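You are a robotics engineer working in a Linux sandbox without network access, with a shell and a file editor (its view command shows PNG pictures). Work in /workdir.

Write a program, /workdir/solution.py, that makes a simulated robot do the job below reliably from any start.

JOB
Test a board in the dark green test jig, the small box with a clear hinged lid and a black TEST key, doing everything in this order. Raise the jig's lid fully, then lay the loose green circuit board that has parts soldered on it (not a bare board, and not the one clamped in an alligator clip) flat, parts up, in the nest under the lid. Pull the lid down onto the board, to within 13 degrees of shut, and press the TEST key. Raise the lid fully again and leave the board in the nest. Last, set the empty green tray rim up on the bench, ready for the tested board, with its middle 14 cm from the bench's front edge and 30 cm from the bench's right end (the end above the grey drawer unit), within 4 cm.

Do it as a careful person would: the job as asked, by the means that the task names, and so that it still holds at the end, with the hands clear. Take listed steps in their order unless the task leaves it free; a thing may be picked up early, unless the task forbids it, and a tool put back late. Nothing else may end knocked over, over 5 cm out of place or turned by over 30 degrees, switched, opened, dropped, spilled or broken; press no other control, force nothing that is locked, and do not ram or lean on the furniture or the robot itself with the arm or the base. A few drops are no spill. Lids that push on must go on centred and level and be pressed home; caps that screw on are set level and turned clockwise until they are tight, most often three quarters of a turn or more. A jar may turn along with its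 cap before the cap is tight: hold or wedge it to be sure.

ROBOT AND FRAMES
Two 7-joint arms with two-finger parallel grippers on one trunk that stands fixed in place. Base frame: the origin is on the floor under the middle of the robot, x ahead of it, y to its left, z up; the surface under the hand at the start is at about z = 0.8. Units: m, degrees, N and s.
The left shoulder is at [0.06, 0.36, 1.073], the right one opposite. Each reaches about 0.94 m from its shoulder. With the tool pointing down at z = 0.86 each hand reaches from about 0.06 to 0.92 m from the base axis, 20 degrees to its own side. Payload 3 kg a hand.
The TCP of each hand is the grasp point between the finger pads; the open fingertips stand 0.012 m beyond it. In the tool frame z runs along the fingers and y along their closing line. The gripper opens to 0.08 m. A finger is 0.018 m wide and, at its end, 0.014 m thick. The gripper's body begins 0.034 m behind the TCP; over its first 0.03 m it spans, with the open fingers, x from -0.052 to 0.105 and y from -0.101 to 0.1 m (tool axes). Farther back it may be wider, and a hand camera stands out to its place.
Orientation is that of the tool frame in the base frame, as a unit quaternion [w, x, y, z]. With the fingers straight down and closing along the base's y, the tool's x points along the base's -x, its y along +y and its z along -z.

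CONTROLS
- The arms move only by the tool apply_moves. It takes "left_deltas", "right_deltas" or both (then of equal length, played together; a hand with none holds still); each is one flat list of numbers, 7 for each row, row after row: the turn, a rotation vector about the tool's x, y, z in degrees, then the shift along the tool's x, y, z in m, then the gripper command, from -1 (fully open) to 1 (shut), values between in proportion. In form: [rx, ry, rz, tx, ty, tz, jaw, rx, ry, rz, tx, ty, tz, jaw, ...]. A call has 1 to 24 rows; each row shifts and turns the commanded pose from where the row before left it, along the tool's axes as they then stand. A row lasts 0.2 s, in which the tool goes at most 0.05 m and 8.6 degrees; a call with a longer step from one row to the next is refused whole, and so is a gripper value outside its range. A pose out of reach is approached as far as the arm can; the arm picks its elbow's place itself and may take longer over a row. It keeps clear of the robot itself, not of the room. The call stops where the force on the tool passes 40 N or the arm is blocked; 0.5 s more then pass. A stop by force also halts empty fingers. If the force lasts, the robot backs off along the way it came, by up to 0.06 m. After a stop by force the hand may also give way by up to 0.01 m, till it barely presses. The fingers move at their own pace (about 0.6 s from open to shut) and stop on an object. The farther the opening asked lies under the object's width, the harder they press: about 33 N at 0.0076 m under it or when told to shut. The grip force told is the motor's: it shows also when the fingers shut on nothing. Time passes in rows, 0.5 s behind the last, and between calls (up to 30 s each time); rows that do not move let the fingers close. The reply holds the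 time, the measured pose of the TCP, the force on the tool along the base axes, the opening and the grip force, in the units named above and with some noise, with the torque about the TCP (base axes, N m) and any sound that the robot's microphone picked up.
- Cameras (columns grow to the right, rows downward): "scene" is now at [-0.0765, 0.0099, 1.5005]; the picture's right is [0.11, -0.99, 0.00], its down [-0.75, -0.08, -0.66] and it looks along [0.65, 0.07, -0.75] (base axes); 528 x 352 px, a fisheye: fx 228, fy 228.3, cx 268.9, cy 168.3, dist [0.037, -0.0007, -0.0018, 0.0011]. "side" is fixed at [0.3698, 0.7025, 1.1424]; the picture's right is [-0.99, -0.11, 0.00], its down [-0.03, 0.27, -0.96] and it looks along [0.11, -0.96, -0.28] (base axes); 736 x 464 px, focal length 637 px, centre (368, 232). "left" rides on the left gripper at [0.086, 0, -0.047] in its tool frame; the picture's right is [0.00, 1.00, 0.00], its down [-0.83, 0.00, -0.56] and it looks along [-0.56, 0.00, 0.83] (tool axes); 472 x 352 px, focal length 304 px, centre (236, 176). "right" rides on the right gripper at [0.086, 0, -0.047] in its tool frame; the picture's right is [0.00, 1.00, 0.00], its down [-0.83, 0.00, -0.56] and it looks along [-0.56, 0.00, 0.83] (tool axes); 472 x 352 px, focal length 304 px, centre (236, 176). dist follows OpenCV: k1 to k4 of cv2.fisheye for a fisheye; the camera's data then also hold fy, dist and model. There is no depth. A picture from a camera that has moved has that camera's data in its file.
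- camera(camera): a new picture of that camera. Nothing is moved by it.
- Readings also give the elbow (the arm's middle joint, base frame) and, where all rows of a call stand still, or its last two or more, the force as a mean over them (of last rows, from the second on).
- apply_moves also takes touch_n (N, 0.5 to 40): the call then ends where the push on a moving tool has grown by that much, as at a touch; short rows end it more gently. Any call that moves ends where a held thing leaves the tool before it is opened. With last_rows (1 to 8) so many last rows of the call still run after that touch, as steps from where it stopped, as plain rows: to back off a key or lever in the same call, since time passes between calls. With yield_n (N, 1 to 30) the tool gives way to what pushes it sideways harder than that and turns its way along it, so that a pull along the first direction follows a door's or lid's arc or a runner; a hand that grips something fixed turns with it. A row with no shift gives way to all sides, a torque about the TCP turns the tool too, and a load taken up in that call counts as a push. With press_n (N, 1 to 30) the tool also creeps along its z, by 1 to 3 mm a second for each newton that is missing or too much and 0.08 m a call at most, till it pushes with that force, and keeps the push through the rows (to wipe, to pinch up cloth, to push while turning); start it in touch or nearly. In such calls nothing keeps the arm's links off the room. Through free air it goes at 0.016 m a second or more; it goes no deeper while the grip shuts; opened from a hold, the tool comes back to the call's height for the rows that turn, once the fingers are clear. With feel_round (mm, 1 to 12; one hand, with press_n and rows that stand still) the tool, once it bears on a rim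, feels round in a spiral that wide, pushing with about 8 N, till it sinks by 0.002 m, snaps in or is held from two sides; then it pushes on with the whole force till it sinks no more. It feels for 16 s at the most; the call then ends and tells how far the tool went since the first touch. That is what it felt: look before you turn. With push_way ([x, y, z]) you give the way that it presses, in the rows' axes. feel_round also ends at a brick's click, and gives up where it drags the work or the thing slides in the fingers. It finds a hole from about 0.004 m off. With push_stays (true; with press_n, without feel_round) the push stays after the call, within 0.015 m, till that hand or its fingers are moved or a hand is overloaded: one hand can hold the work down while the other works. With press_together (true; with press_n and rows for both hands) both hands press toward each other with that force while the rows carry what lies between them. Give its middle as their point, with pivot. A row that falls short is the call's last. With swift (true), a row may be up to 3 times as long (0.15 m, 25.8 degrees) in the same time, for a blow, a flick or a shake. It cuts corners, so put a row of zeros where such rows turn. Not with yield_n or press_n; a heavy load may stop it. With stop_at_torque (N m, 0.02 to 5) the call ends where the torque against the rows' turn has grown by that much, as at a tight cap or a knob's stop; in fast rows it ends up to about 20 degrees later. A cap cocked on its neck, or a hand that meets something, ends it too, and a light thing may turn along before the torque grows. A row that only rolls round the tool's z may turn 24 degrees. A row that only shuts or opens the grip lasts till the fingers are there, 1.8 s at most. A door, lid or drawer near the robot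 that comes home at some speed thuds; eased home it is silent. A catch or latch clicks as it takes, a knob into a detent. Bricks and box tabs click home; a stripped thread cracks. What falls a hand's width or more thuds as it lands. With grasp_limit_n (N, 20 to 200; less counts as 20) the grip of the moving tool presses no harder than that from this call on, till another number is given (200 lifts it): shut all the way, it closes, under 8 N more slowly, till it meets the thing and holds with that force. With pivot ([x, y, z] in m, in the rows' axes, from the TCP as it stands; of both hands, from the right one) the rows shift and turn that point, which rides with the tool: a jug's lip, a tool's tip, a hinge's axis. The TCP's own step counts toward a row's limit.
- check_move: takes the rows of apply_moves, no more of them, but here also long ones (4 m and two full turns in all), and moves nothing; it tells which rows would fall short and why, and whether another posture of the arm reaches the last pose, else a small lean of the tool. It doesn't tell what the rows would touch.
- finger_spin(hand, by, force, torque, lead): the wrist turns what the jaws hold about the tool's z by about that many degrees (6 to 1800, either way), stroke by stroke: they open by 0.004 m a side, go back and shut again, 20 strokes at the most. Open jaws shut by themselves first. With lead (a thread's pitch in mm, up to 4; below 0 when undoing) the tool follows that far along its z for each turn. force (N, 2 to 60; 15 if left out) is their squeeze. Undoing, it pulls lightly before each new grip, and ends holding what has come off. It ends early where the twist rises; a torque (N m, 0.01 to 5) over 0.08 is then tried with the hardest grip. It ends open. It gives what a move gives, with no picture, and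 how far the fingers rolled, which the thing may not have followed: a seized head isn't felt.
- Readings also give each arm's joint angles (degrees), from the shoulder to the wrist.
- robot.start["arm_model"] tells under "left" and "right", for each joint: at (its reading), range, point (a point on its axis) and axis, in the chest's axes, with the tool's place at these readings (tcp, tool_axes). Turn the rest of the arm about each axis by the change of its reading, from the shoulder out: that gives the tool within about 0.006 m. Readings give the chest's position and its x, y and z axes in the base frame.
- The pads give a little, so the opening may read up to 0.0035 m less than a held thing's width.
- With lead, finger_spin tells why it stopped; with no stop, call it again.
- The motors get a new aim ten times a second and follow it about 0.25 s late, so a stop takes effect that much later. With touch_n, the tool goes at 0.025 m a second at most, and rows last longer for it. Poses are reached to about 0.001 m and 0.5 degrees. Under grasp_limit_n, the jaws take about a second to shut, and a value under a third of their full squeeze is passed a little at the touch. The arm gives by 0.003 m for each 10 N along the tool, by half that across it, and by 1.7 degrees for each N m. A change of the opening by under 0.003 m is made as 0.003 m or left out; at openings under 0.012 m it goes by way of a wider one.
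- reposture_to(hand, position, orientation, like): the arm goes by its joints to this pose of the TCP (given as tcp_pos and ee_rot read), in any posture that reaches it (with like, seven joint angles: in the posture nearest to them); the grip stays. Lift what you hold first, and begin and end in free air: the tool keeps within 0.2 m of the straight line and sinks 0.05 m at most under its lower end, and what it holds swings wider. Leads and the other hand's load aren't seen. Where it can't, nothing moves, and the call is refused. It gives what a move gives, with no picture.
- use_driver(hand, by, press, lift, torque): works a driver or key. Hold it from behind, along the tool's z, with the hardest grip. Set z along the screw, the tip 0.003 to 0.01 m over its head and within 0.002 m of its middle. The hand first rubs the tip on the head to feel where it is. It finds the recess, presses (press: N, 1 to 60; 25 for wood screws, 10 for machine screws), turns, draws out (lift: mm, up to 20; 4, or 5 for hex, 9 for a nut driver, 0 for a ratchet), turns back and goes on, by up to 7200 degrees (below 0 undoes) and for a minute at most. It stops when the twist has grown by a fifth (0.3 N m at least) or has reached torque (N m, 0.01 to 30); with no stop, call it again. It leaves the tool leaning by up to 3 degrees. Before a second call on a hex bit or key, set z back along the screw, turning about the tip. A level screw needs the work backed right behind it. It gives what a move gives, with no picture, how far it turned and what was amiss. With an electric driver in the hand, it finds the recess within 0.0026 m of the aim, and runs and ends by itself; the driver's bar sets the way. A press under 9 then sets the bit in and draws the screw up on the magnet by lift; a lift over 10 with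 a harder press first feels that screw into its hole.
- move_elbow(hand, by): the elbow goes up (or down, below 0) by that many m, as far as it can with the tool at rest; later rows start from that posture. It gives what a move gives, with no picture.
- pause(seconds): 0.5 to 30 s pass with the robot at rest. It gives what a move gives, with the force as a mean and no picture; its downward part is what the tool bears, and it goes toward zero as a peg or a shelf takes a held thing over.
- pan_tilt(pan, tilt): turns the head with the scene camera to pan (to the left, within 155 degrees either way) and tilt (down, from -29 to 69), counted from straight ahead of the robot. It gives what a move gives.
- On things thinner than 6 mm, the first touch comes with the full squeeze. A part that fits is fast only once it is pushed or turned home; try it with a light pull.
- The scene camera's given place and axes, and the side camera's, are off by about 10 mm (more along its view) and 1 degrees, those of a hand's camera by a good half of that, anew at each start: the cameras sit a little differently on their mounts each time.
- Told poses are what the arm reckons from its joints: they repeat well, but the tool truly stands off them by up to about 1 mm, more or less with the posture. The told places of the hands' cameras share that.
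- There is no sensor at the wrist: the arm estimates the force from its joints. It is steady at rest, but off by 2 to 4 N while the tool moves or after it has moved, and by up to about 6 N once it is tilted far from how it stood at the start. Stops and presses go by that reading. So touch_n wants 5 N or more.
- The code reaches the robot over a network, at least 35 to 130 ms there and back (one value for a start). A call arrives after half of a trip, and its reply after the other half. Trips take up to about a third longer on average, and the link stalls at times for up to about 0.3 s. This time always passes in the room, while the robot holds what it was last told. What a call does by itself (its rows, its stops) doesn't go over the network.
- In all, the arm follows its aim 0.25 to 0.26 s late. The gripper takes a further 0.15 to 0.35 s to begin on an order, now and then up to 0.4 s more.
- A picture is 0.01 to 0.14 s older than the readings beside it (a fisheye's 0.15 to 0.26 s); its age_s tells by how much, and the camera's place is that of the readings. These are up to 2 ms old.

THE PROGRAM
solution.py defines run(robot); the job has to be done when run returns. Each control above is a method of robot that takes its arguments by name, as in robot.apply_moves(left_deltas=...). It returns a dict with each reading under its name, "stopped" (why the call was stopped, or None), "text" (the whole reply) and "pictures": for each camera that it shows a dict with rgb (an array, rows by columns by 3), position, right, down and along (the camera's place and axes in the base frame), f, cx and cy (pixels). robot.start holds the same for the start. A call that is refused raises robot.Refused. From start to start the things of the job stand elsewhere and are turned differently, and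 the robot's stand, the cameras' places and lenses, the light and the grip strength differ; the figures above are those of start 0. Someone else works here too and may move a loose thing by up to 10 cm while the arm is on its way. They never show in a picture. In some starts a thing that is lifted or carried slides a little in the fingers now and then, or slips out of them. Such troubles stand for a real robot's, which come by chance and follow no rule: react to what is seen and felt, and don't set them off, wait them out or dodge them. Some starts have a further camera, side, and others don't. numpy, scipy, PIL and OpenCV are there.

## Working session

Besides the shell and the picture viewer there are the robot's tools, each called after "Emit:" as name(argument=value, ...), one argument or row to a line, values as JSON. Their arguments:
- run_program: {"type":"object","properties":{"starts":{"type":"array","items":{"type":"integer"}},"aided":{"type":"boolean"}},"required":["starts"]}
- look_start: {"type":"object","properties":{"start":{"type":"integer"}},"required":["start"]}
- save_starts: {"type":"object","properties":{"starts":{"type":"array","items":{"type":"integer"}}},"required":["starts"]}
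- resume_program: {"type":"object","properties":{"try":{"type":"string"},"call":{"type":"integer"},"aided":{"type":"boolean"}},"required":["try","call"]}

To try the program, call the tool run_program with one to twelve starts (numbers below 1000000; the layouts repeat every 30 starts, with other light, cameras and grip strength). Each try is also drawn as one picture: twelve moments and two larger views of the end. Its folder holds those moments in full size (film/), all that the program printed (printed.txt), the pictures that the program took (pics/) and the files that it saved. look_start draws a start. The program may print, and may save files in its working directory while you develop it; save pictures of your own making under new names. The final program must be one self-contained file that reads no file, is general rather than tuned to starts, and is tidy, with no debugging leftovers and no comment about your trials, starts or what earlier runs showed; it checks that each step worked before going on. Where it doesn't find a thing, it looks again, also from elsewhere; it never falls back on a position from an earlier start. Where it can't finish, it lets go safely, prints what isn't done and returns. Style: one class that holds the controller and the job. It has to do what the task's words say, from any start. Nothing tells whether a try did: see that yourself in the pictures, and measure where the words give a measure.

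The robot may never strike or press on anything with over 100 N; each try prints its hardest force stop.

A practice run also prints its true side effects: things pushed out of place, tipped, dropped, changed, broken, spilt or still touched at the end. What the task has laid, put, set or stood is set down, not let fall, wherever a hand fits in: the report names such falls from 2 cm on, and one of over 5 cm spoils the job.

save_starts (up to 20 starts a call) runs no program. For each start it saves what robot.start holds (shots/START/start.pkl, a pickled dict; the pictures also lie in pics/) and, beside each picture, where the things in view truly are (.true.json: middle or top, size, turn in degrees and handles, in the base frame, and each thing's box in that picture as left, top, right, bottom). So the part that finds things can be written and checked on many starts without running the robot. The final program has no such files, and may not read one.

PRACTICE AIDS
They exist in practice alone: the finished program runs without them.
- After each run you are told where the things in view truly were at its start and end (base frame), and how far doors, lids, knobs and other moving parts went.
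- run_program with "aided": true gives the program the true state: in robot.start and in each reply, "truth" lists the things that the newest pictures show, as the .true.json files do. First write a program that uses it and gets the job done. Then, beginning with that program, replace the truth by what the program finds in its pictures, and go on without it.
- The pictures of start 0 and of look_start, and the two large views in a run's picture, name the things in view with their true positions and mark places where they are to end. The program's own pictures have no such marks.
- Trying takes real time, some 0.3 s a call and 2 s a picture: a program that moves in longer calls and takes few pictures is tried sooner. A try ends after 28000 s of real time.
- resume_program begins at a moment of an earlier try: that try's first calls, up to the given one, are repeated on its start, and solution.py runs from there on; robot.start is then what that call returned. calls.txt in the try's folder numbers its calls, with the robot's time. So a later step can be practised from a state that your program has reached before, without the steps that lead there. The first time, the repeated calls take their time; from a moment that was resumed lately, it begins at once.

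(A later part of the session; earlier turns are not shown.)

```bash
    def terrain(self):
        """The map with the open jig drawn in where it now stands."""
        chart = self.room.copy()
        paint(chart, self.jig, (-110, 110, -100, 90, 0, 0), BENCH_Z)
        for box in (JIG_BODY, RAISED_LID):
            paint(chart, self.jig, box, JIG_TOP + box[5] * MM)
        return chart

    def near_enough(self, hand, place, distance):
        return apart(place, SHOULDER * [1, SIDE[hand]]) < distance

    def resting_place(self, hand, board, grasp):
        """Where on bare bench a hand can lay the board for the right hand to take its socket."""
        chart = self.terrain()
        roomy = self.bare > 0.035
        roomy[np.arange(len(roomy)) % 5 > 0] = roomy[:, np.arange(roomy.shape[1]) % 5 > 0] = False
        places = [place for place in spots(roomy, BENCH_Z) if self.near_enough("right", place, 0.71)
                  and place[0] < self.jig.at[0] - 0.1 and lookup(self.bare, [place - [0.04, 0, 0]])[0] > 0.02]
        yaw = self.jig.yaw + np.clip(wrap(self.jig.yaw + grasp.turn), -90, 90) - wrap(self.jig.yaw + grasp.turn)
        if abs(wrap(yaw - self.jig.yaw)) > 45:
            return None
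        points = hand_points(grasp.opening)
        for place in sorted(places, key=lambda place: apart(place, board.at))[:150]:
            rest = frame(place, yaw)
            poses = (carried(grasp.pose, board, rest), board_grasps(rest)[0].pose)
            if min(clearance(chart, shifted(pose, [0.01, 0, 0]), points) for pose in poses) > 8 * MM:
                return rest
        return None

    def plan_grasp(self, board, hands, failed):
        """The clearest grasp in reach, with its hand and with where it brings the board."""
        chart, options = self.terrain(), []
        for rank, grasp in enumerate(board_grasps(board)):
            room = min(clearance(chart, grasp.pose, hand_points(grasp.opening)), 8 * MM)
            merit = room - 0.2 * MM * rank - sum(
                (3 if way == grasp.way else 1) * MM for way in failed if way[0] == grasp.kind)
            for hand in hands:
                if self.near_enough(hand, board.at, 0.82) and abs(grasp.pose[3]) < 150:
                    direct = hand == "right" and grasp.kind == "socket" and grasp.turn == 0
                    handy = 0.1 * MM * (SIDE[hand] * board.at[1] > 0)
                    options.append((merit + handy + 4 * MM * direct, hand, direct, grasp))
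        for _, hand, direct, grasp in sorted(options, key=lambda option: -option[0]):
            goal = self.seat() if direct else self.resting_place(hand, board, grasp)
            if goal is None:
                continue
            self.park("left" if hand == "right" else "right")
            if self.in_reach(hand, *self.way_over(hand, grasp.pose), carried(grasp.pose, board, goal)):
                return SimpleNamespace(**vars(grasp), hand=hand, direct=direct, goal=goal)
        raise RuntimeError("no grasp reaches the board")

    def pick_board(self, board, grasp):
        """Pinches the board; gives how it then lies, or None if it has moved or isn't held."""
        hand = grasp.hand
        self.travel(hand, raised(grasp.pose, 0.09), grasp.opening)
        if self.move(hand, raised(grasp.pose, 0.022), step=0.01, touch_n=12):
            return None
        close = locate(self.look(hand), BOARD, board, 0.012, 6)
        at, miss = triangulate(board, close)
        if close.score < 0.4 or miss > 2.5 * MM or abs(at[2] - board.at[2]) > 6 * MM:
            return None
        seen, board = board, frame(at, board.yaw)
        pose = carried(grasp.pose, seen, board)
        if self.move(hand, raised(pose, 5 * MM), step=0.01):
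            return None
        self.settle(hand, raised(pose, 5 * MM))
        over = self.touch_down(hand, pose, 5 * MM)
        if over is None or over > 3.5 * MM:
            return None
        if grasp.press:
            self.move(hand, raised(self.pose(hand), -grasp.press))
        self.grip(hand, grasp.squeeze, **({} if grasp.squeeze else {"grasp_limit_n": 20}))
        if not self.holds(hand, grasp.width):
            self.release(hand, grasp.opening)
            return None
        self.loaded = hand, grasp.opening
        held = self.pose(hand)
        board = frame(board.at, held[3] - grasp.turn)
        squared = within(board, held[:3] + attitude(held) @ [0, 0, 12 * MM])
        if grasp.kind == "socket":
            return frame(placed(board, [0, squared[1] - SOCKET_Y, 0]), board.yaw)
        return frame(placed(board, [squared[0], 0, 0]), board.yaw)

    def holds(self, hand, width):
        return abs(self.opening(hand) - width) < 1.8 * MM and self.readings[f"{hand}_finger_force"] > 5

    def carry(self, hand, goal, load):
        """Carries low, over bare bench where it can, rising only for what is in the way."""
        chart, start = self.terrain(), self.pose(hand)
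        body = hand_points(self.opening(hand))
        routes = [[start, goal]]
        for lane in self.jig.at[0] - np.arange(0.10, 0.23, 0.015):
            routes.append([start, np.r_[lane, start[1:]], np.r_[lane, goal[1:]], goal])
        best = None
        for route in routes:
            poses = np.array(subdivide(route, 0.012))
            under = [pose[:3] + load @ attitude(pose).T for pose in poses]
            floor = np.array([BENCH_Z + 17 * MM - points[:, 2].min() for points in under])
            need = [6 * MM - clearance(chart, pose, np.vstack([body, load])) for pose in poses]
            lift = np.maximum(need, floor) - floor
            poses[:, 2] = ndimage.maximum_filter1d(poses[:, 2] + floor + lift, 3, mode="nearest")
            clutter = [np.clip(1 - lookup(self.bare, points).min() / 0.015, 0, 1) for points in under]
            cost = np.sum(1 + 2 * np.array(clutter) + lift / 0.008)
            if best is None or cost < best[0]:
                best = cost, poses
        poses = best[1]
        return self.move(hand, raised(start, poses[0, 2] - start[2]), *poses[1:], step=0.015)

    def put_board(self, board, grasp):
        """Brings the held board to its goal; gives where it is then to be looked for."""
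        hand, held = grasp.hand, self.pose(grasp.hand)
        load = (placed(board, lattice((-13, 17, -19, 19, 0, 0))) - held[:3]) @ attitude(held)
        goal = self.seat() if grasp.direct else grasp.goal
        pose = carried(held, board, goal)
        stopped = self.carry(hand, raised(pose, 8 * MM), load)
        if grasp.direct and not stopped and apart(board.at, goal.at) > 0.02:
            label = match(self.look(hand), LABEL, self.jig, 5 * MM, [0], 0.2 * MM)
            if label.score > 0.4:
                pose = carried(held, board, frame(placed(label, SEAT), goal.yaw))
        if not stopped and self.holds(hand, grasp.width):
            self.move(hand, raised(pose, 4 * MM), step=5 * MM)
            self.settle(hand, raised(pose, 4 * MM), 0.25 * MM)
        if self.holds(hand, grasp.width):
            here = self.pose(hand)
            self.touch_down(hand, raised(here, pose[2] - here[2]), 0.05 if stopped else 6 * MM)
        here = self.pose(hand)
        self.release(hand, grasp.opening)
        middle = here[:3] + attitude(here) @ attitude(held).T @ (board.at - held[:3])
        return frame([*middle[:2], BENCH_Z], board.yaw + here[3] - held[3])

    def load_jig(self):
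        self.board_on_jig(self.last_jig_view)
        board = self.find_board()
        self.map_room(board)
        self.seat_board(board)

    def seat_board(self, board):
        failed, play = [], 0.8 * MM
        for _ in range(14):
            on_jig = apart(board.at, self.jig.at) < 0.09
            hand = "right" if on_jig else self.plan_grasp(board, SIDE, failed).hand
            seen = self.refind_board(hand, board)
            if seen is None:
                board = self.find_board()
                continue
            if seen.at[2] > JIG_TOP and self.seated(seen, play):
                return
            if apart(seen.at, board.at) > 0.01:
                board, failed = seen, []
                if not on_jig:
                    continue
            board = seen
            grasp = self.plan_grasp(board, [hand], failed)
            held = self.pick_board(board, grasp)
            if held is None:
                failed.append(grasp.way)
                continue
            if self.seated(board, 3 * MM):
                play = min(play + 0.25 * MM, 1.4 * MM)
            board, failed = self.put_board(held, grasp), []
        raise RuntimeError("the board doesn't get into the nest")

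    # The tray

    def find_corner(self):
        corner = frame([0.3, -0.45, BENCH_Z], 0)
        for _ in range(5):
            over = placed(corner, [0.06, 0.07, 0])
            found, whole = bench_corner(self.look("right", looking_at(over, 0.33, 0, 84)))
            if found is None:
                corner = frame(placed(corner, [0.05, 0.1, 0]), 0)
            elif whole and apart(found.at, corner.at) < 0.08:
                return found
            else:
                corner = found
        raise RuntimeError("the bench's front right corner isn't to be seen")

    def find_tray(self, last):
        """The tray from close by, where it was last or wherever it has got to."""
        for places in (None, None, SURVEY, None, WIDER_SURVEY, None):
            if places:
                views = self.survey("right", places["right"])
            elif last is not None:
                views = [self.look_down("right", last.at, 0.27)]
            else:
                continue
            fits = self.sightings(views, TRAY, BENCH_Z, (30, 130), 0.7)
            if fits and not places and apart(fits[0].at, last.at) < 0.05:
                return fits[0]
            last = fits[0] if fits else None
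        raise RuntimeError("the tray isn't to be seen")

    def set_tray(self):
        goal = placed(self.find_corner(), TRAY_FROM_CORNER)
        tray = next(iter(self.sightings(self.views[:3], TRAY, BENCH_Z, (30, 130), 0.7)), None)
        chart, opening, wall = self.terrain(), 0.025, 2.5 * MM
        for _ in range(8):
            tray = self.find_tray(tray)
            if apart(tray.at, goal) < 0.012:
                return
            ready = frame(goal, tray.yaw)

            def merit(pose):
                room = min(clearance(chart, end, hand_points(opening))
                           for end in (pose, carried(pose, tray, ready)))
                return min(room, 0.012) - abs(pose[3]) * 5e-5 - apart(pose, SHOULDER * [1, -1]) * 0.005

            pose = max(tray_grasps(tray), key=merit)
            self.travel("right", raised(pose, 0.09), opening)
            if self.move("right", raised(pose, 0.04), step=0.01, touch_n=12):
                continue
            close = locate(self.look("right"), TRAY, tray, 0.012, 6)
            if close.score < 0.5 or apart(close.at, tray.at) > 6 * MM:
                continue
            if self.move("right", pose, step=4 * MM, touch_n=6) and self.pose("right")[2] > pose[2] + 4 * MM:
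                continue
            self.grip("right", 0.0, grasp_limit_n=20)
            if self.holds("right", wall):
                self.loaded = "right", opening
                held = self.pose("right")
                load = (placed(tray, lattice(TRAY[0][0][:4] + (0, 0))) - held[:3]) @ attitude(held)
                down = carried(held, tray, ready)
                stopped = self.carry("right", down, load)
                if self.holds("right", wall):
                    here = self.pose("right")
                    self.touch_down("right", raised(here, down[2] - here[2]), 5 * MM)
                tray = frame([*(tray.at + (self.pose("right") - held)[:3])[:2], BENCH_Z], tray.yaw)
            self.release("right", opening)
        raise RuntimeError("the tray doesn't get to its place")


def run(robot):
    BoardTest(robot).run()
E
sed -i 's/        self.board_on_jig(self.last_jig_view)\n//' dev/p4_job.py
python - <<'E'
s=open('/workdir/dev/p4_job.py').read()
s=s.replace("        self.board_on_jig(self.last_jig_view)\n","")
s=s.replace('''("raise the lid", lambda: self.swing_lid(LID_OPEN)),''','''("raise the lid", self.open_jig),''')
s=s.replace('''    def reopen_jig(self):
        board = self.board_on_jig(self.swing_lid(LID_OPEN))
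''','''    def open_jig(self):
        """Raises the lid fully; gives the board, if it lies on the jig."""
        return self.board_on_jig(self.swing_lid(LID_OPEN))

    def reopen_jig(self):
        board = self.open_jig()
''')
open('/workdir/dev/p4_job.py','w').write(s)
E
cat > c10.py <<'E'
from dev.util import *
globals().update(lib())
import time
for s in (1,2,8,11,14,20):
    D=data(f'011_start{s}')
    m=fit_mount(D[2:5]); V=[mounted(d,m) for d in D]
    f=lambda F:[(*np.round(x.at[:2],3).tolist(),round(x.yaw),round(x.score,2)) for x in F]
    t=time.time()
    print(s,'jig',f(BoardTest.sightings(V[2:5],JIG,JIG_TOP,(40,220),0)))
    print(s,'tray',f(BoardTest.sightings(V[2:5],TRAY,BENCH_Z,(30,130),0)))
    ml=fit_mount([D[0],D[25],D[26]]); L=[mounted(D[i],ml) for i in (0,25,26)]
    print(s,'brd',f(BoardTest.sightings(L,BOARD,BENCH_Z+.002,(2,16),0.3)),round(time.time()-t,1))
    W=D[0].truth['workbench']['centre']
    for i in (1,24):
        c,w=bench_corner(V[i]); print('  corner',np.round((c.at[:2]-[W[0]-.45,W[1]-.85])*1000,1),round(c.yaw,1),w,end='')
    N=np.array(D[6].truth['test jig nest']['top']); N[2]=JIG_TOP
    j=locate(V[6],JIG,frame(N,0),.02,12)
    print('  lid',[lid_angle(V[i],j) for i in (5,6,9,10,15)], 'disp',[round(float(cv2.matchTemplate(display_text(V[b],j,.006),display_text(V[a],j,0),cv2.TM_CCOEFF_NORMED).max()),2) for a,b in ((19,20),(18,21),(19,18),(17,22),(11,17))])
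E
python c10.py
```

```text
Traceback (most recent call last):
  File "/workdir/c10.py", line 6, in <module>
    m=fit_mount(D[2:5]); V=[mounted(d,m) for d in D]
                            ~~~~~~~^^^^^
  File "lib", line 200, in mounted
TypeError: 'NoneType' object is not subscriptable
```

```bash
cd /workdir; ls; ls dev runs; wc -l dev/*.py; cat dev/p0_head.py dev/p1_geom.py
```

```text
ba.py
base.py
c1.py
c10.py
c2.py
c3.py
c4.py
c5.py
c6.py
c7.py
c8.py
c9.py
dev
exp.py
m.py
mont.py
mounts.pkl
mounts2.pkl
pics
pr.sh
runs
shots
solution.py
start0
t1.py
tab.py
v
dev:
p0_head.py
p1_geom.py
p2_vision.py
p3_room.py
p4_job.py
util.py

runs:
003_start0
004_start1
005_start2
006_start2
007_start0
008_start1
009_start2
010_start0
010_start3
010_start4
010_start5
010_start6
010_start7
010_start8
010_start9
011_start1
011_start11
011_start14
011_start2
011_start20
011_start8
   97 dev/p0_head.py
   95 dev/p1_geom.py
  185 dev/p2_vision.py
  128 dev/p3_room.py
  550 dev/p4_job.py
   13 dev/util.py
 1068 total
"""Tests a circuit board in the test jig, then sets the pass tray ready.

Everything is found in the hand cameras' pictures by matching small box models. The board's
surroundings leave no room for the grasp that fits into the jig, so the board is first laid
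on free bench by one grasp and then taken by its USB socket into the nest.
"""
from itertools import combinations, product
from types import SimpleNamespace

import cv2
import numpy as np
from scipy import ndimage
from scipy.optimize import least_squares
from scipy.spatial.transform import Rotation

MM = 0.001
BENCH_Z = 0.8
DOWN = np.diag([-1.0, 1.0, -1.0])
SIDE = {"left": 1, "right": -1}
SHOULDER = np.array([0.06, 0.36])

# The hand, in tool axes; boxes are x, y and z ranges in mm.
FULLY_OPEN = 0.08
CAMERA_AT = np.array([86, 0, -47]) * MM
CAMERA_PITCH = 55.8
PAD_CORNERS = np.array([[9.0, -38.15, 10.05], [9.0, 38.15, 10.05]]) * MM
HAND_BOXES = [
    (-22, 22, -101, 101, -60, -34),
    (-32, 32, -101, 101, -100, -60),
    (-52, -22, -18, 18, -85, -43),
    (22, 85, -8, 8, -85, -58),
    (84, 112, -15, 15, -85, -47),
]

# Things as coloured boxes, drawn in this order.
BLACK, GREY, WHITE, PALE = (35, 32, 32), (135, 135, 120), (215, 215, 210), (185, 175, 150)

# The board: x toward its slide switch, y toward its USB socket, z up from its underside.
BOARD = [
    ((-11.4, 11.4, -17.6, 17.6, 0, 1), (22, 85, 48)),
    ((-10, -1, -9.3, -6.3, 1, 1.4), GREY),
    ((-6.5, -1, -6.3, 7.5, 1, 1.4), (90, 110, 85)),
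    ((-10, -6.5, -6.3, 7.5, 1, 1.4), (65, 80, 60)),
    ((1, 10.4, -9.3, -7.9, 1, 1.4), GREY),
    ((8, 10.4, -7.9, -4.7, 1, 1.4), GREY),
    ((1.3, 6, 11, 15, 1, 1.3), (95, 135, 105)),
    ((0, 6.8, -6.5, 0, 1, 1.2), GREY),
    ((0.9, 5.9, -5.8, -0.8, 1, 1.9), BLACK),
    ((-0.4, 10, -14.9, -12.5, 1, 2), PALE),
    ((7, 9.8, 12.4, 15.7, 1, 2.3), PALE),
    ((-9.8, -0.9, 10.7, 18, 1, 4.2), (105, 92, 80)),
    ((12, 16.2, 5.6, 7.2, 1.5, 3), BLACK),
    ((8.4, 12, 1, 9, 1, 3.4), WHITE),
]
SOCKET_Y = 14.35 * MM

# The jig: origin on its top in the middle of the nest, x toward the hinge.
FENCES = [
    ((-16.3, -12.3, -12, 12, 0, 3.2), PALE),
    ((12.3, 16.3, -14, 0, 0, 3.2), PALE),
    ((-8.2, 8.2, -22.5, -18.5, 0, 3.2), PALE),
    ((-8.2, 8.2, 18.5, 22.5, 0, 3.2), PALE),
]
LABEL = [((-60.3, -55.2, -35, 36, 0, 0), GREY)]
JIG = [
    ((-64.5, 40.5, -53, 53, -39, 0), (50, 56, 24)),
    ((-65, -65, -10, 41, -28, -10), BLACK),
    ((-65, -65, -6, 37, -24, -14), (170, 340, 350)),
    ((-64.5, 40.5, -53, 53, 0, 0), (45, 80, 58)),
    ((-7, 7.5, 30.5, 35.5, 0, 0), GREY),
    ((31, 40, -35, -30, 0, 14), BLACK),
    ((31, 40, 30, 35, 0, 14), BLACK),
] + LABEL + FENCES
JIG_TOP = BENCH_Z + 39 * MM
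JIG_BODY, RAISED_LID = (-68, 43, -55, 55, 0, 4), (39, 62, -36, 36, 0, 92)
SEAT = np.array([0, 0, 2]) * MM
HINGE = np.array([36, 0, 12]) * MM
KEY = np.array([-68, -35, -17]) * MM
DISPLAY = np.array([-65, 15.5, -19]) * MM
LID_OPEN = 100

TRAY = [((-50, 50, -35, 35, 0, 14), (30, 125, 40)), ((-47, 47, -32, 32, 14, 14), (22, 100, 30))]
TRAY_FROM_CORNER = np.array([0.14, 0.30, 0.0])

# The mapped part of the bench.
MAP_MIDDLE, MAP_HALF, CELL = np.array([0.56, 0.0]), np.array([0.36, 0.56]), 2 * MM

# Camera places (x, y, pitch) for a first survey, and more for what that doesn't show.
SURVEY_Z = 1.14
SURVEY = {
    "right": [(0.44, -0.26, 70), (0.36, -0.08, 70), (0.50, -0.10, 74)],
    "left": [(0.36, 0.34, 70), (0.40, 0.14, 70), (0.50, 0.25, 72)],
}
WIDER_SURVEY = {
    "right": [(0.30, -0.25, 80), (0.30, 0.0, 80), (0.54, -0.36, 66), (0.52, 0.04, 66)],
    "left": [(0.30, 0.22, 80), (0.50, 0.05, 68), (0.55, 0.36, 68), (0.42, 0.50, 68)],
}


# Geometry. A pose is x, y, z, then yaw, tilt and roll in degrees from pointing straight down.

def about(axis, degrees):
    return Rotation.from_euler(axis, degrees, degrees=True).as_matrix()


def wrap(degrees, period=360):
    return (degrees + period / 2) % period - period / 2


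def frame(at, yaw):
    """A level frame: its origin and its turn about the vertical."""
    return SimpleNamespace(at=np.array(at, float), yaw=float(wrap(yaw)), axes=about("z", yaw))


def placed(base, points):
    return base.at + np.asarray(points) @ base.axes.T


def within(base, points):
    return (np.asarray(points) - base.at) @ base.axes


def apart(a, b):
    return float(np.linalg.norm(np.asarray(a)[:2] - np.asarray(b)[:2]))


def corners(box):
    return np.array(list(product(box[0:2], box[2:4], box[4:6]))) * MM


def lattice(box):
    """Points all through a box, 6 mm apart at the most."""
    ranges = [np.linspace(a, b, int(abs(b - a) / 6) + 2) for a, b in zip(box[::2], box[1::2])]
    return np.array(list(product(*ranges))) * MM


def attitude(pose):
    return Rotation.from_euler("ZYX", pose[3:], degrees=True).as_matrix() @ DOWN


def pose_with(tool_point, at, yaw, tilt):
    """The pose that brings a point of the tool to a place."""
    pose = np.array([0, 0, 0, wrap(yaw), tilt, 0], float)
    pose[:3] = at - attitude(pose) @ tool_point
    return pose


def tip_at(at, yaw, tilt):
    """The pose that brings the fingertips' lowest edge to a place."""
    return pose_with(np.array([9 if tilt < 0 else -9, 0, 12]) * MM, at, yaw, tilt)


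def looking_at(target, distance, yaw, pitch):
    eye = target - distance * (about("z", yaw) @ about("y", pitch))[:, 0]
    return pose_with(CAMERA_AT, eye, yaw, pitch - CAMERA_PITCH)


def shifted(pose, by):
    return pose + np.r_[by, 0, 0, 0]


def raised(pose, by):
    return shifted(pose, [0, 0, by])


def carried(pose, thing, goal):
    """The pose that brings a thing, held at the given pose, to a goal."""
    yaw = wrap(pose[3] + goal.yaw - thing.yaw)
    return np.r_[placed(goal, within(thing, pose[:3])), yaw, pose[4:]]


def subdivide(way, step, turn=7.5):
    poses = [way[0]]
    for start, end in zip(way, way[1:]):
        change = np.abs(end - start)
        count = max(1, int(np.ceil(max(np.linalg.norm(change[:3]) / step, change[3:].sum() / turn))))
        poses.extend(np.linspace(start, end, count + 1)[1:])
    return poses


def deltas(poses, opening):
    """The rows of apply_moves that lead through some poses."""
    rows = []
    for start, end in zip(poses, poses[1:]):
        back = attitude(start).T
        turn = Rotation.from_matrix(back @ attitude(end)).as_rotvec(degrees=True)
        rows.append([*turn, *back @ (end - start)[:3], 1 - 2 * opening / FULLY_OPEN])
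    return np.array(rows)


def lid_tab(jig, angle, radius):
    return placed(jig, HINGE + about("y", angle) @ [-radius, 0, 3 * MM])
```

```bash
cd /workdir; cat dev/p2_vision.py dev/p3_room.py
```

```text
# Vision. A view is a picture with its camera's place and the pose of the hand that took it.

def mounted(shot, mount):
    """The shot with its camera's place corrected by a shift and a turn."""
    view = SimpleNamespace(**vars(shot))
    view.eye = shot.eye + shot.axes @ mount[:3]
    view.axes = shot.axes @ Rotation.from_rotvec(mount[3:]).as_matrix()
    return view


def project(view, points):
    local = (points - view.eye) @ view.axes
    return local[..., :2] / np.maximum(local[..., 2:], MM) * view.f + view.centre


def pad_corners(shots):
    """Pixels of the open pads' inner tips: the pads alone are dark in every shot."""
    zoom, first = 4, 190
    bright = np.max([shot.rgb[first:].max(2) for shot in shots], 0).astype(np.float32)
    bright = cv2.resize(cv2.GaussianBlur(bright, (0, 0), 0.6), None, fx=zoom, fy=zoom)
    dark = bright < (np.percentile(bright, 2) + np.median(bright)) / 2
    dark = cv2.morphologyEx(dark.astype(np.uint8), cv2.MORPH_OPEN, np.ones((21, 21)))
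    labels = ndimage.label(dark)[0]
    tips = []
    for side, half in enumerate(np.array_split(labels, 2, axis=1)):
        pad = labels == np.bincount(half[half > 0], minlength=2)[1:].argmax() + 1
        row = np.argmax(pad.sum(1) > 15 * zoom)
        band = pad[row + 2 * zoom:row + 6 * zoom]
        columns = np.flatnonzero(band.all(0))[3 * zoom:-3 * zoom]
        if len(columns) == 0:
            return None
        inner = band.argmax(1) if side else band.shape[1] - band[:, ::-1].argmax(1)
        tips.append([inner.mean(), pad[:, columns].argmax(0).mean() + first * zoom])
    return np.array(tips) / zoom - 0.5


def fit_mount(shots):
    """The least shift and turn of the camera that put the pads where the shots show them."""
    tips = pad_corners(shots)
    if tips is None:
        return None
    pads = shots[0].tcp + PAD_CORNERS @ shots[0].tool.T

    def misfit(mount):
        return np.r_[(project(mounted(shots[0], mount), pads) - tips).ravel() * 5, mount / 0.006]

    fit = least_squares(misfit, np.zeros(6), x_scale=MM)
    return fit.x if fit.cost < 20 else None


def unhidden(view, covers=()):
    """1 where the picture shows the room, 0 behind the fingers and other sets of points."""
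    inner = view.opening / MM / 2
    covers = list(covers)
    for side in (-1, 1):
        for box in ((-10, 10, side * (inner - 1), side * (inner + 15), -12, 12),
                    (-12, 12, side * inner, side * (inner + 28), -30, -12)):
            covers.append(view.tcp + corners(box) @ view.tool.T)
    mask = np.ones(view.rgb.shape[:2], np.uint8)
    for cover in covers:
        cv2.fillConvexPoly(mask, cv2.convexHull(np.rint(project(view, cover)).astype(np.int32)), 0)
    return mask


def rectify(view, image, base, half, step):
    """An image of a view on the plane of a frame: rows run along its x, columns along its y."""
    rows, columns = np.rint(np.asarray(half) / step).astype(int)
    origin = placed(base, [-rows * step, -columns * step, 0]) - view.eye
    plane = np.c_[base.axes[:, 1] * step, base.axes[:, 0] * step, origin]
    lens = np.array([[view.f, 0, view.centre[0]], [0, view.f, view.centre[1]], [0, 0, 1]])
    return cv2.warpPerspective(image, lens @ view.axes.T @ plane, (2 * columns + 1, 2 * rows + 1),
                               flags=cv2.INTER_LINEAR | cv2.WARP_INVERSE_MAP)


def sketch(model, middle, eye, half, step, ground):
    """A model as rectify would show it round a point; both that and the eye in its frame."""
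    zoom = 3
    size = 2 * np.rint(half / step).astype(int) + 1
    canvas = np.full((*size * zoom, 3), ground, np.uint8)
    for box, colour in model:
        points = corners(box)
        flat = eye[:2] + (points[:, :2] - eye[:2]) * eye[2] / (eye[2] - points[:, 2:]) - middle[:2]
        pixels = (((flat / step + size / 2) * zoom - 0.5) * 16).astype(np.int32)[:, ::-1]
        for face, shade in ((pixels, 0.5), (pixels[1::2], 1.0)):
            cv2.fillConvexPoly(canvas, cv2.convexHull(face), [c * shade for c in colour], shift=4)
    small = cv2.resize(canvas, tuple(size[::-1]), interpolation=cv2.INTER_AREA)
    return cv2.GaussianBlur(small, (0, 0), 0.7)


def tones(rgb, step):
    """Fine detail of brightness and two hue ratios: what light and shade change least."""
    red, green, blue = np.log(rgb.astype(np.float32) + 12).transpose(2, 0, 1)
    light = (red + green + blue) / 3
    detail = light - cv2.GaussianBlur(light, (0, 0), 6 * MM / step)
    return np.dstack([detail, red - green, blue - green])


def bounds(model):
    """The middle of a model's footprint and its half sizes, with a margin."""
    points = np.vstack([corners(box) for box, _ in model])[:, :2]
    half = np.ptp(points, axis=0) / 2
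    return np.r_[points.min(0) + half, 0], half * 1.08 + 1.5 * MM


def summit(values, index):
    """How far a parabola's top lies from the largest of some values."""
    if not 0 < index < len(values) - 1:
        return 0.0
    left, middle, right = values[index - 1:index + 2]
    return 0.5 * (right - left) / max(2 * middle - left - right, 1e-9)


def match(view, model, guess, reach, turns, step, covers=()):
    """The frame, shifted by up to reach and turned by one of turns, that fits a view best."""
    middle, half = bounds(model)
    half, slack = np.rint(half / step) * step, int(np.ceil(reach / step))
    mask = unhidden(view, covers)
    scores, places = [], []
    for turn in turns:
        base = frame(placed(guess, middle), guess.yaw + turn)
        image = rectify(view, view.rgb, base, half + slack * step, step)
        seen = rectify(view, mask, base, half + slack * step, step) > 0
        rim = seen & ~ndimage.binary_erosion(np.ones_like(seen), iterations=2)
        if seen.mean() < 0.2:
            scores.append(-1.0)
            places.append(base.at)
            continue
        ground = np.median(image[rim if rim.any() else seen], axis=0)
        image[~seen] = ground
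        drawn = sketch(model, middle, within(base, view.eye) + middle, half, step, ground)
        if reach < half.max() / 4:
            drawn[~seen[slack:-slack, slack:-slack]] = ground
        field = cv2.matchTemplate(tones(image, step), tones(drawn, step), cv2.TM_CCOEFF_NORMED)
        row, column = np.unravel_index(field.argmax(), field.shape)
        peak = np.array([row + summit(field[:, column], row), column + summit(field[row], column)])
        scores.append(float(field.max()))
        places.append(placed(base, [*(peak - slack) * step, 0]))
    best = int(np.argmax(scores))
    yaw = guess.yaw + np.interp(best + summit(scores, best), range(len(turns)), turns)
    fit = frame(places[best] - about("z", yaw) @ middle, yaw)
    fit.score, fit.eye = scores[best], view.eye
    return fit


def locate(view, model, guess, reach, span):
    """Finds a model within reach (m) and span (degrees) of a guess, coarsely, then finely."""
    step = bounds(model)[1].max() / 30
    coarse = match(view, model, guess, reach, np.arange(-span, span + 1, 6.0), step)
    return match(view, model, coarse, 3 * step, np.linspace(-4.5, 4.5, 7), step / 3)


def triangulate(first, second):
    """Where the lines of sight of two fits of one thing cross, and by how much they miss."""
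    ways = np.c_[first.at - first.eye, second.eye - second.at]
    along = np.linalg.lstsq(ways, second.eye - first.eye, rcond=None)[0]
    near, far = first.eye + along[0] * ways[:, 0], second.eye - along[1] * ways[:, 1]
    return (near + far) / 2, float(np.linalg.norm(near - far))


def lid_angle(view, jig):
    """The lid's angle, from where on its arc the black tab shows."""
    light = np.log(cv2.GaussianBlur(view.rgb[..., 1].astype(np.float32), (0, 0), 0.8) + 12)
    angles, contrasts = np.arange(-4, LID_OPEN + 7), []
    for angle in angles:
        tab = lid_tab(jig, angle, 74 * MM)
        across = np.cross(tab - view.eye, jig.axes[:, 1])
        across /= np.linalg.norm(across)

        def shade(sideways, lengthways):
            spots = np.array(list(product(sideways, lengthways))) @ [jig.axes[:, 1], across]
            pixels = project(view, tab + spots * MM)
            return ndimage.map_coordinates(light, pixels.T[::-1], order=1, mode="nearest").mean()

        wide, long = np.linspace(-9, 9, 7), np.linspace(-5, 5, 7)
        round_it = [shade([-15], long), shade([15], long), shade(wide, [-9]), shade(wide, [9])]
        contrasts.append(min(round_it) + np.mean(round_it) - 2 * shade(wide, long))
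    best = int(np.argmax(contrasts))
    return float(angles[best]) if contrasts[best] > 0.2 else None


def display_text(view, jig, margin):
    face = SimpleNamespace(at=placed(jig, DISPLAY), axes=jig.axes @ about("y", 90))
    return rectify(view, view.rgb, face, np.array([8, 24]) * MM + margin, 0.5 * MM)[..., 2].copy()


# Maps of the bench, with rows along x and columns along y.

def hues(rgb):
    """Log ratios of red and of blue to green, and the brightness."""
    smooth = cv2.GaussianBlur(rgb.astype(np.float32), (0, 0), 0.8)
    red, green, blue = np.log(smooth + 12).transpose(2, 0, 1)
    return red - green, blue - green, smooth.max(2)


def is_wood(rgb):
    red, blue, bright = hues(rgb)
    return (red > 0.05) & (red < 0.7) & (blue < np.where(bright > 230, -0.25, -0.4)) & (bright > 45)


def on_map(view, z, mask):
    return rectify(view, mask.astype(np.uint8), frame([*MAP_MIDDLE, z], 0), MAP_HALF, CELL) > 0


def cells(points):
    return (np.asarray(points)[..., :2] - MAP_MIDDLE + MAP_HALF) / CELL


def spots(mask, z):
    """The places of a map's marked cells."""
    flat = np.argwhere(mask) * CELL + MAP_MIDDLE - MAP_HALF
    return np.c_[flat, np.full(len(flat), z)]


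def lookup(chart, points):
    return ndimage.map_coordinates(chart, cells(points).T, order=0, mode="nearest")


def paint(chart, base, box, value):
    outline = cells(placed(base, corners(box)))[:, ::-1]
    cv2.fillConvexPoly(chart, cv2.convexHull(np.rint(outline).astype(np.int32)), value)


def green_patches(view, z, smallest, largest):
    """The middles of green patches whose area lies in a range of cm2."""
    red, blue, _ = hues(view.rgb)
    green = on_map(view, z, (red < -0.15) & (blue < -0.08) & (unhidden(view) > 0))
    green = ndimage.binary_opening(ndimage.binary_closing(green, np.ones((3, 3))), np.ones((4, 4)))
    labels, count = ndimage.label(green)
    patches = [spots(labels == label, z) for label in range(1, count + 1)]
    return [(patch.min(0) + patch.max(0)) / 2 for patch in patches
            if smallest < len(patch) * (CELL * 100) ** 2 < largest]


def heights(views):
    """How high things stand: where several views look through a spot and none sees the ground.

    Ground is wood and all that is blue or green: the mat, the boards and the tray.
    """
    frames = [unhidden(view) for view in views]
    grounds = [cv2.erode((is_wood(view.rgb) | (hues(view.rgb)[0] < -0.25)) * mask, np.ones((5, 5)))
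               for view, mask in zip(views, frames)]
    top = np.full(2 * np.rint(MAP_HALF / CELL).astype(int) + 1, BENCH_Z, np.float32)
    for z in BENCH_Z + np.arange(2, 80, 4) * MM:
        seen = np.sum([on_map(view, z, mask) for view, mask in zip(views, frames)], 0)
        free = np.any([on_map(view, z, mask) for view, mask in zip(views, grounds)], 0)
        top[(seen >= 3) & ~free] = z
    return ndimage.maximum_filter(top, 3)


def bench_corner(view):
    """The bench's front right corner as far as a view shows wood, and whether that is all."""
    labels = ndimage.label(ndimage.binary_opening(is_wood(view.rgb), np.ones((5, 5))))[0]
    if not labels.any():
        return None, False
    bench = labels == np.bincount(labels[labels > 0]).argmax()
    lines = []
    for outline in (bench[:, ::4], bench[:220:4].T):
        filled = outline.any(0) & (outline.sum(0) > 40)
        lines.append(np.c_[np.flatnonzero(filled) * 4, outline.argmax(0)[filled] - 0.5])
    edges = []
    for pixels in (lines[0], lines[1][:, ::-1]):
        if len(pixels) < 10:
            return None, False
        ways = np.c_[(pixels - view.centre) / view.f, np.ones(len(pixels))] @ view.axes.T
        points = (view.eye + ways * (BENCH_Z - view.eye[2]) / ways[:, 2:])[:, :2]
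        edges.append(cv2.fitLine(points.astype(np.float32) / MM, cv2.DIST_L1, 0, 0.01, 0.01).ravel())
    front, end = edges
    along = np.linalg.solve(np.c_[front[:2], -end[:2]], end[2:] - front[2:])[0]
    yaw = wrap(np.degrees(np.arctan2(front[1], front[0])) + 90, 180)
    whole = all(np.median(line[:, 1]) > 8 for line in lines)
    return frame([*(front[2:] + along * front[:2]) * MM, BENCH_Z], yaw), whole


def hand_points(opening):
    """Points of the hand that must stay clear; the fingertips may meet low things."""
    inner = opening / MM / 2
    fingers = [(-10, 10, side * inner, side * (inner + 16), -34, -8) for side in (-1, 1)]
    return np.vstack([lattice(box) for box in HAND_BOXES + fingers])


def clearance(chart, pose, points):
    """The least height of some points of the tool over what is mapped under them."""
    points = pose[:3] + points @ attitude(pose).T
    return float((points[:, 2] - lookup(chart, points)).min())


def board_grasps(board):
    """Ways to pinch the board, the surest first: by its socket, or across its long edges.

    All of them keep the fingers off the slide switch.
    """
    socket = dict(kind="socket", opening=15 * MM, squeeze=0.0, width=6.3 * MM, press=0.0)
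    edges = dict(kind="edges", opening=36 * MM, squeeze=18 * MM, width=21.8 * MM, press=1 * MM)
    ways = [(socket, turn, tilt, [-10 * MM, SOCKET_Y, 2 * MM])
            for turn, tilt in ((0, -13), (0, -19), (180, 13), (180, 22))]
    for tilt, turn in product((10, 20, -10, 28, -18), (90, -90)):
        if tilt * turn > 0:
            ways.append((edges, turn, tilt, [0, -4 * MM, 0]))
        elif abs(tilt) > 15:
            ways.append((edges, turn, tilt, [0, -13.5 * MM, 0]))
    return [SimpleNamespace(**kind, turn=turn, way=(kind["kind"], turn, tilt),
                            pose=tip_at(placed(board, touch), board.yaw + turn, tilt))
            for kind, turn, tilt, touch in ways]


def tray_grasps(tray):
    """Ways to pinch a wall of the tray at its middle."""
    walls = [(0, [0, side * 33.7 * MM, 4 * MM]) for side in (-1, 1)]
    walls += [(90, [side * 48.7 * MM, 0, 4 * MM]) for side in (-1, 1)]
    tips = np.array([0, 0, 12]) * MM
    return [pose_with(tips, placed(tray, wall), wrap(tray.yaw + turn, 180), 0) for turn, wall in walls]
```

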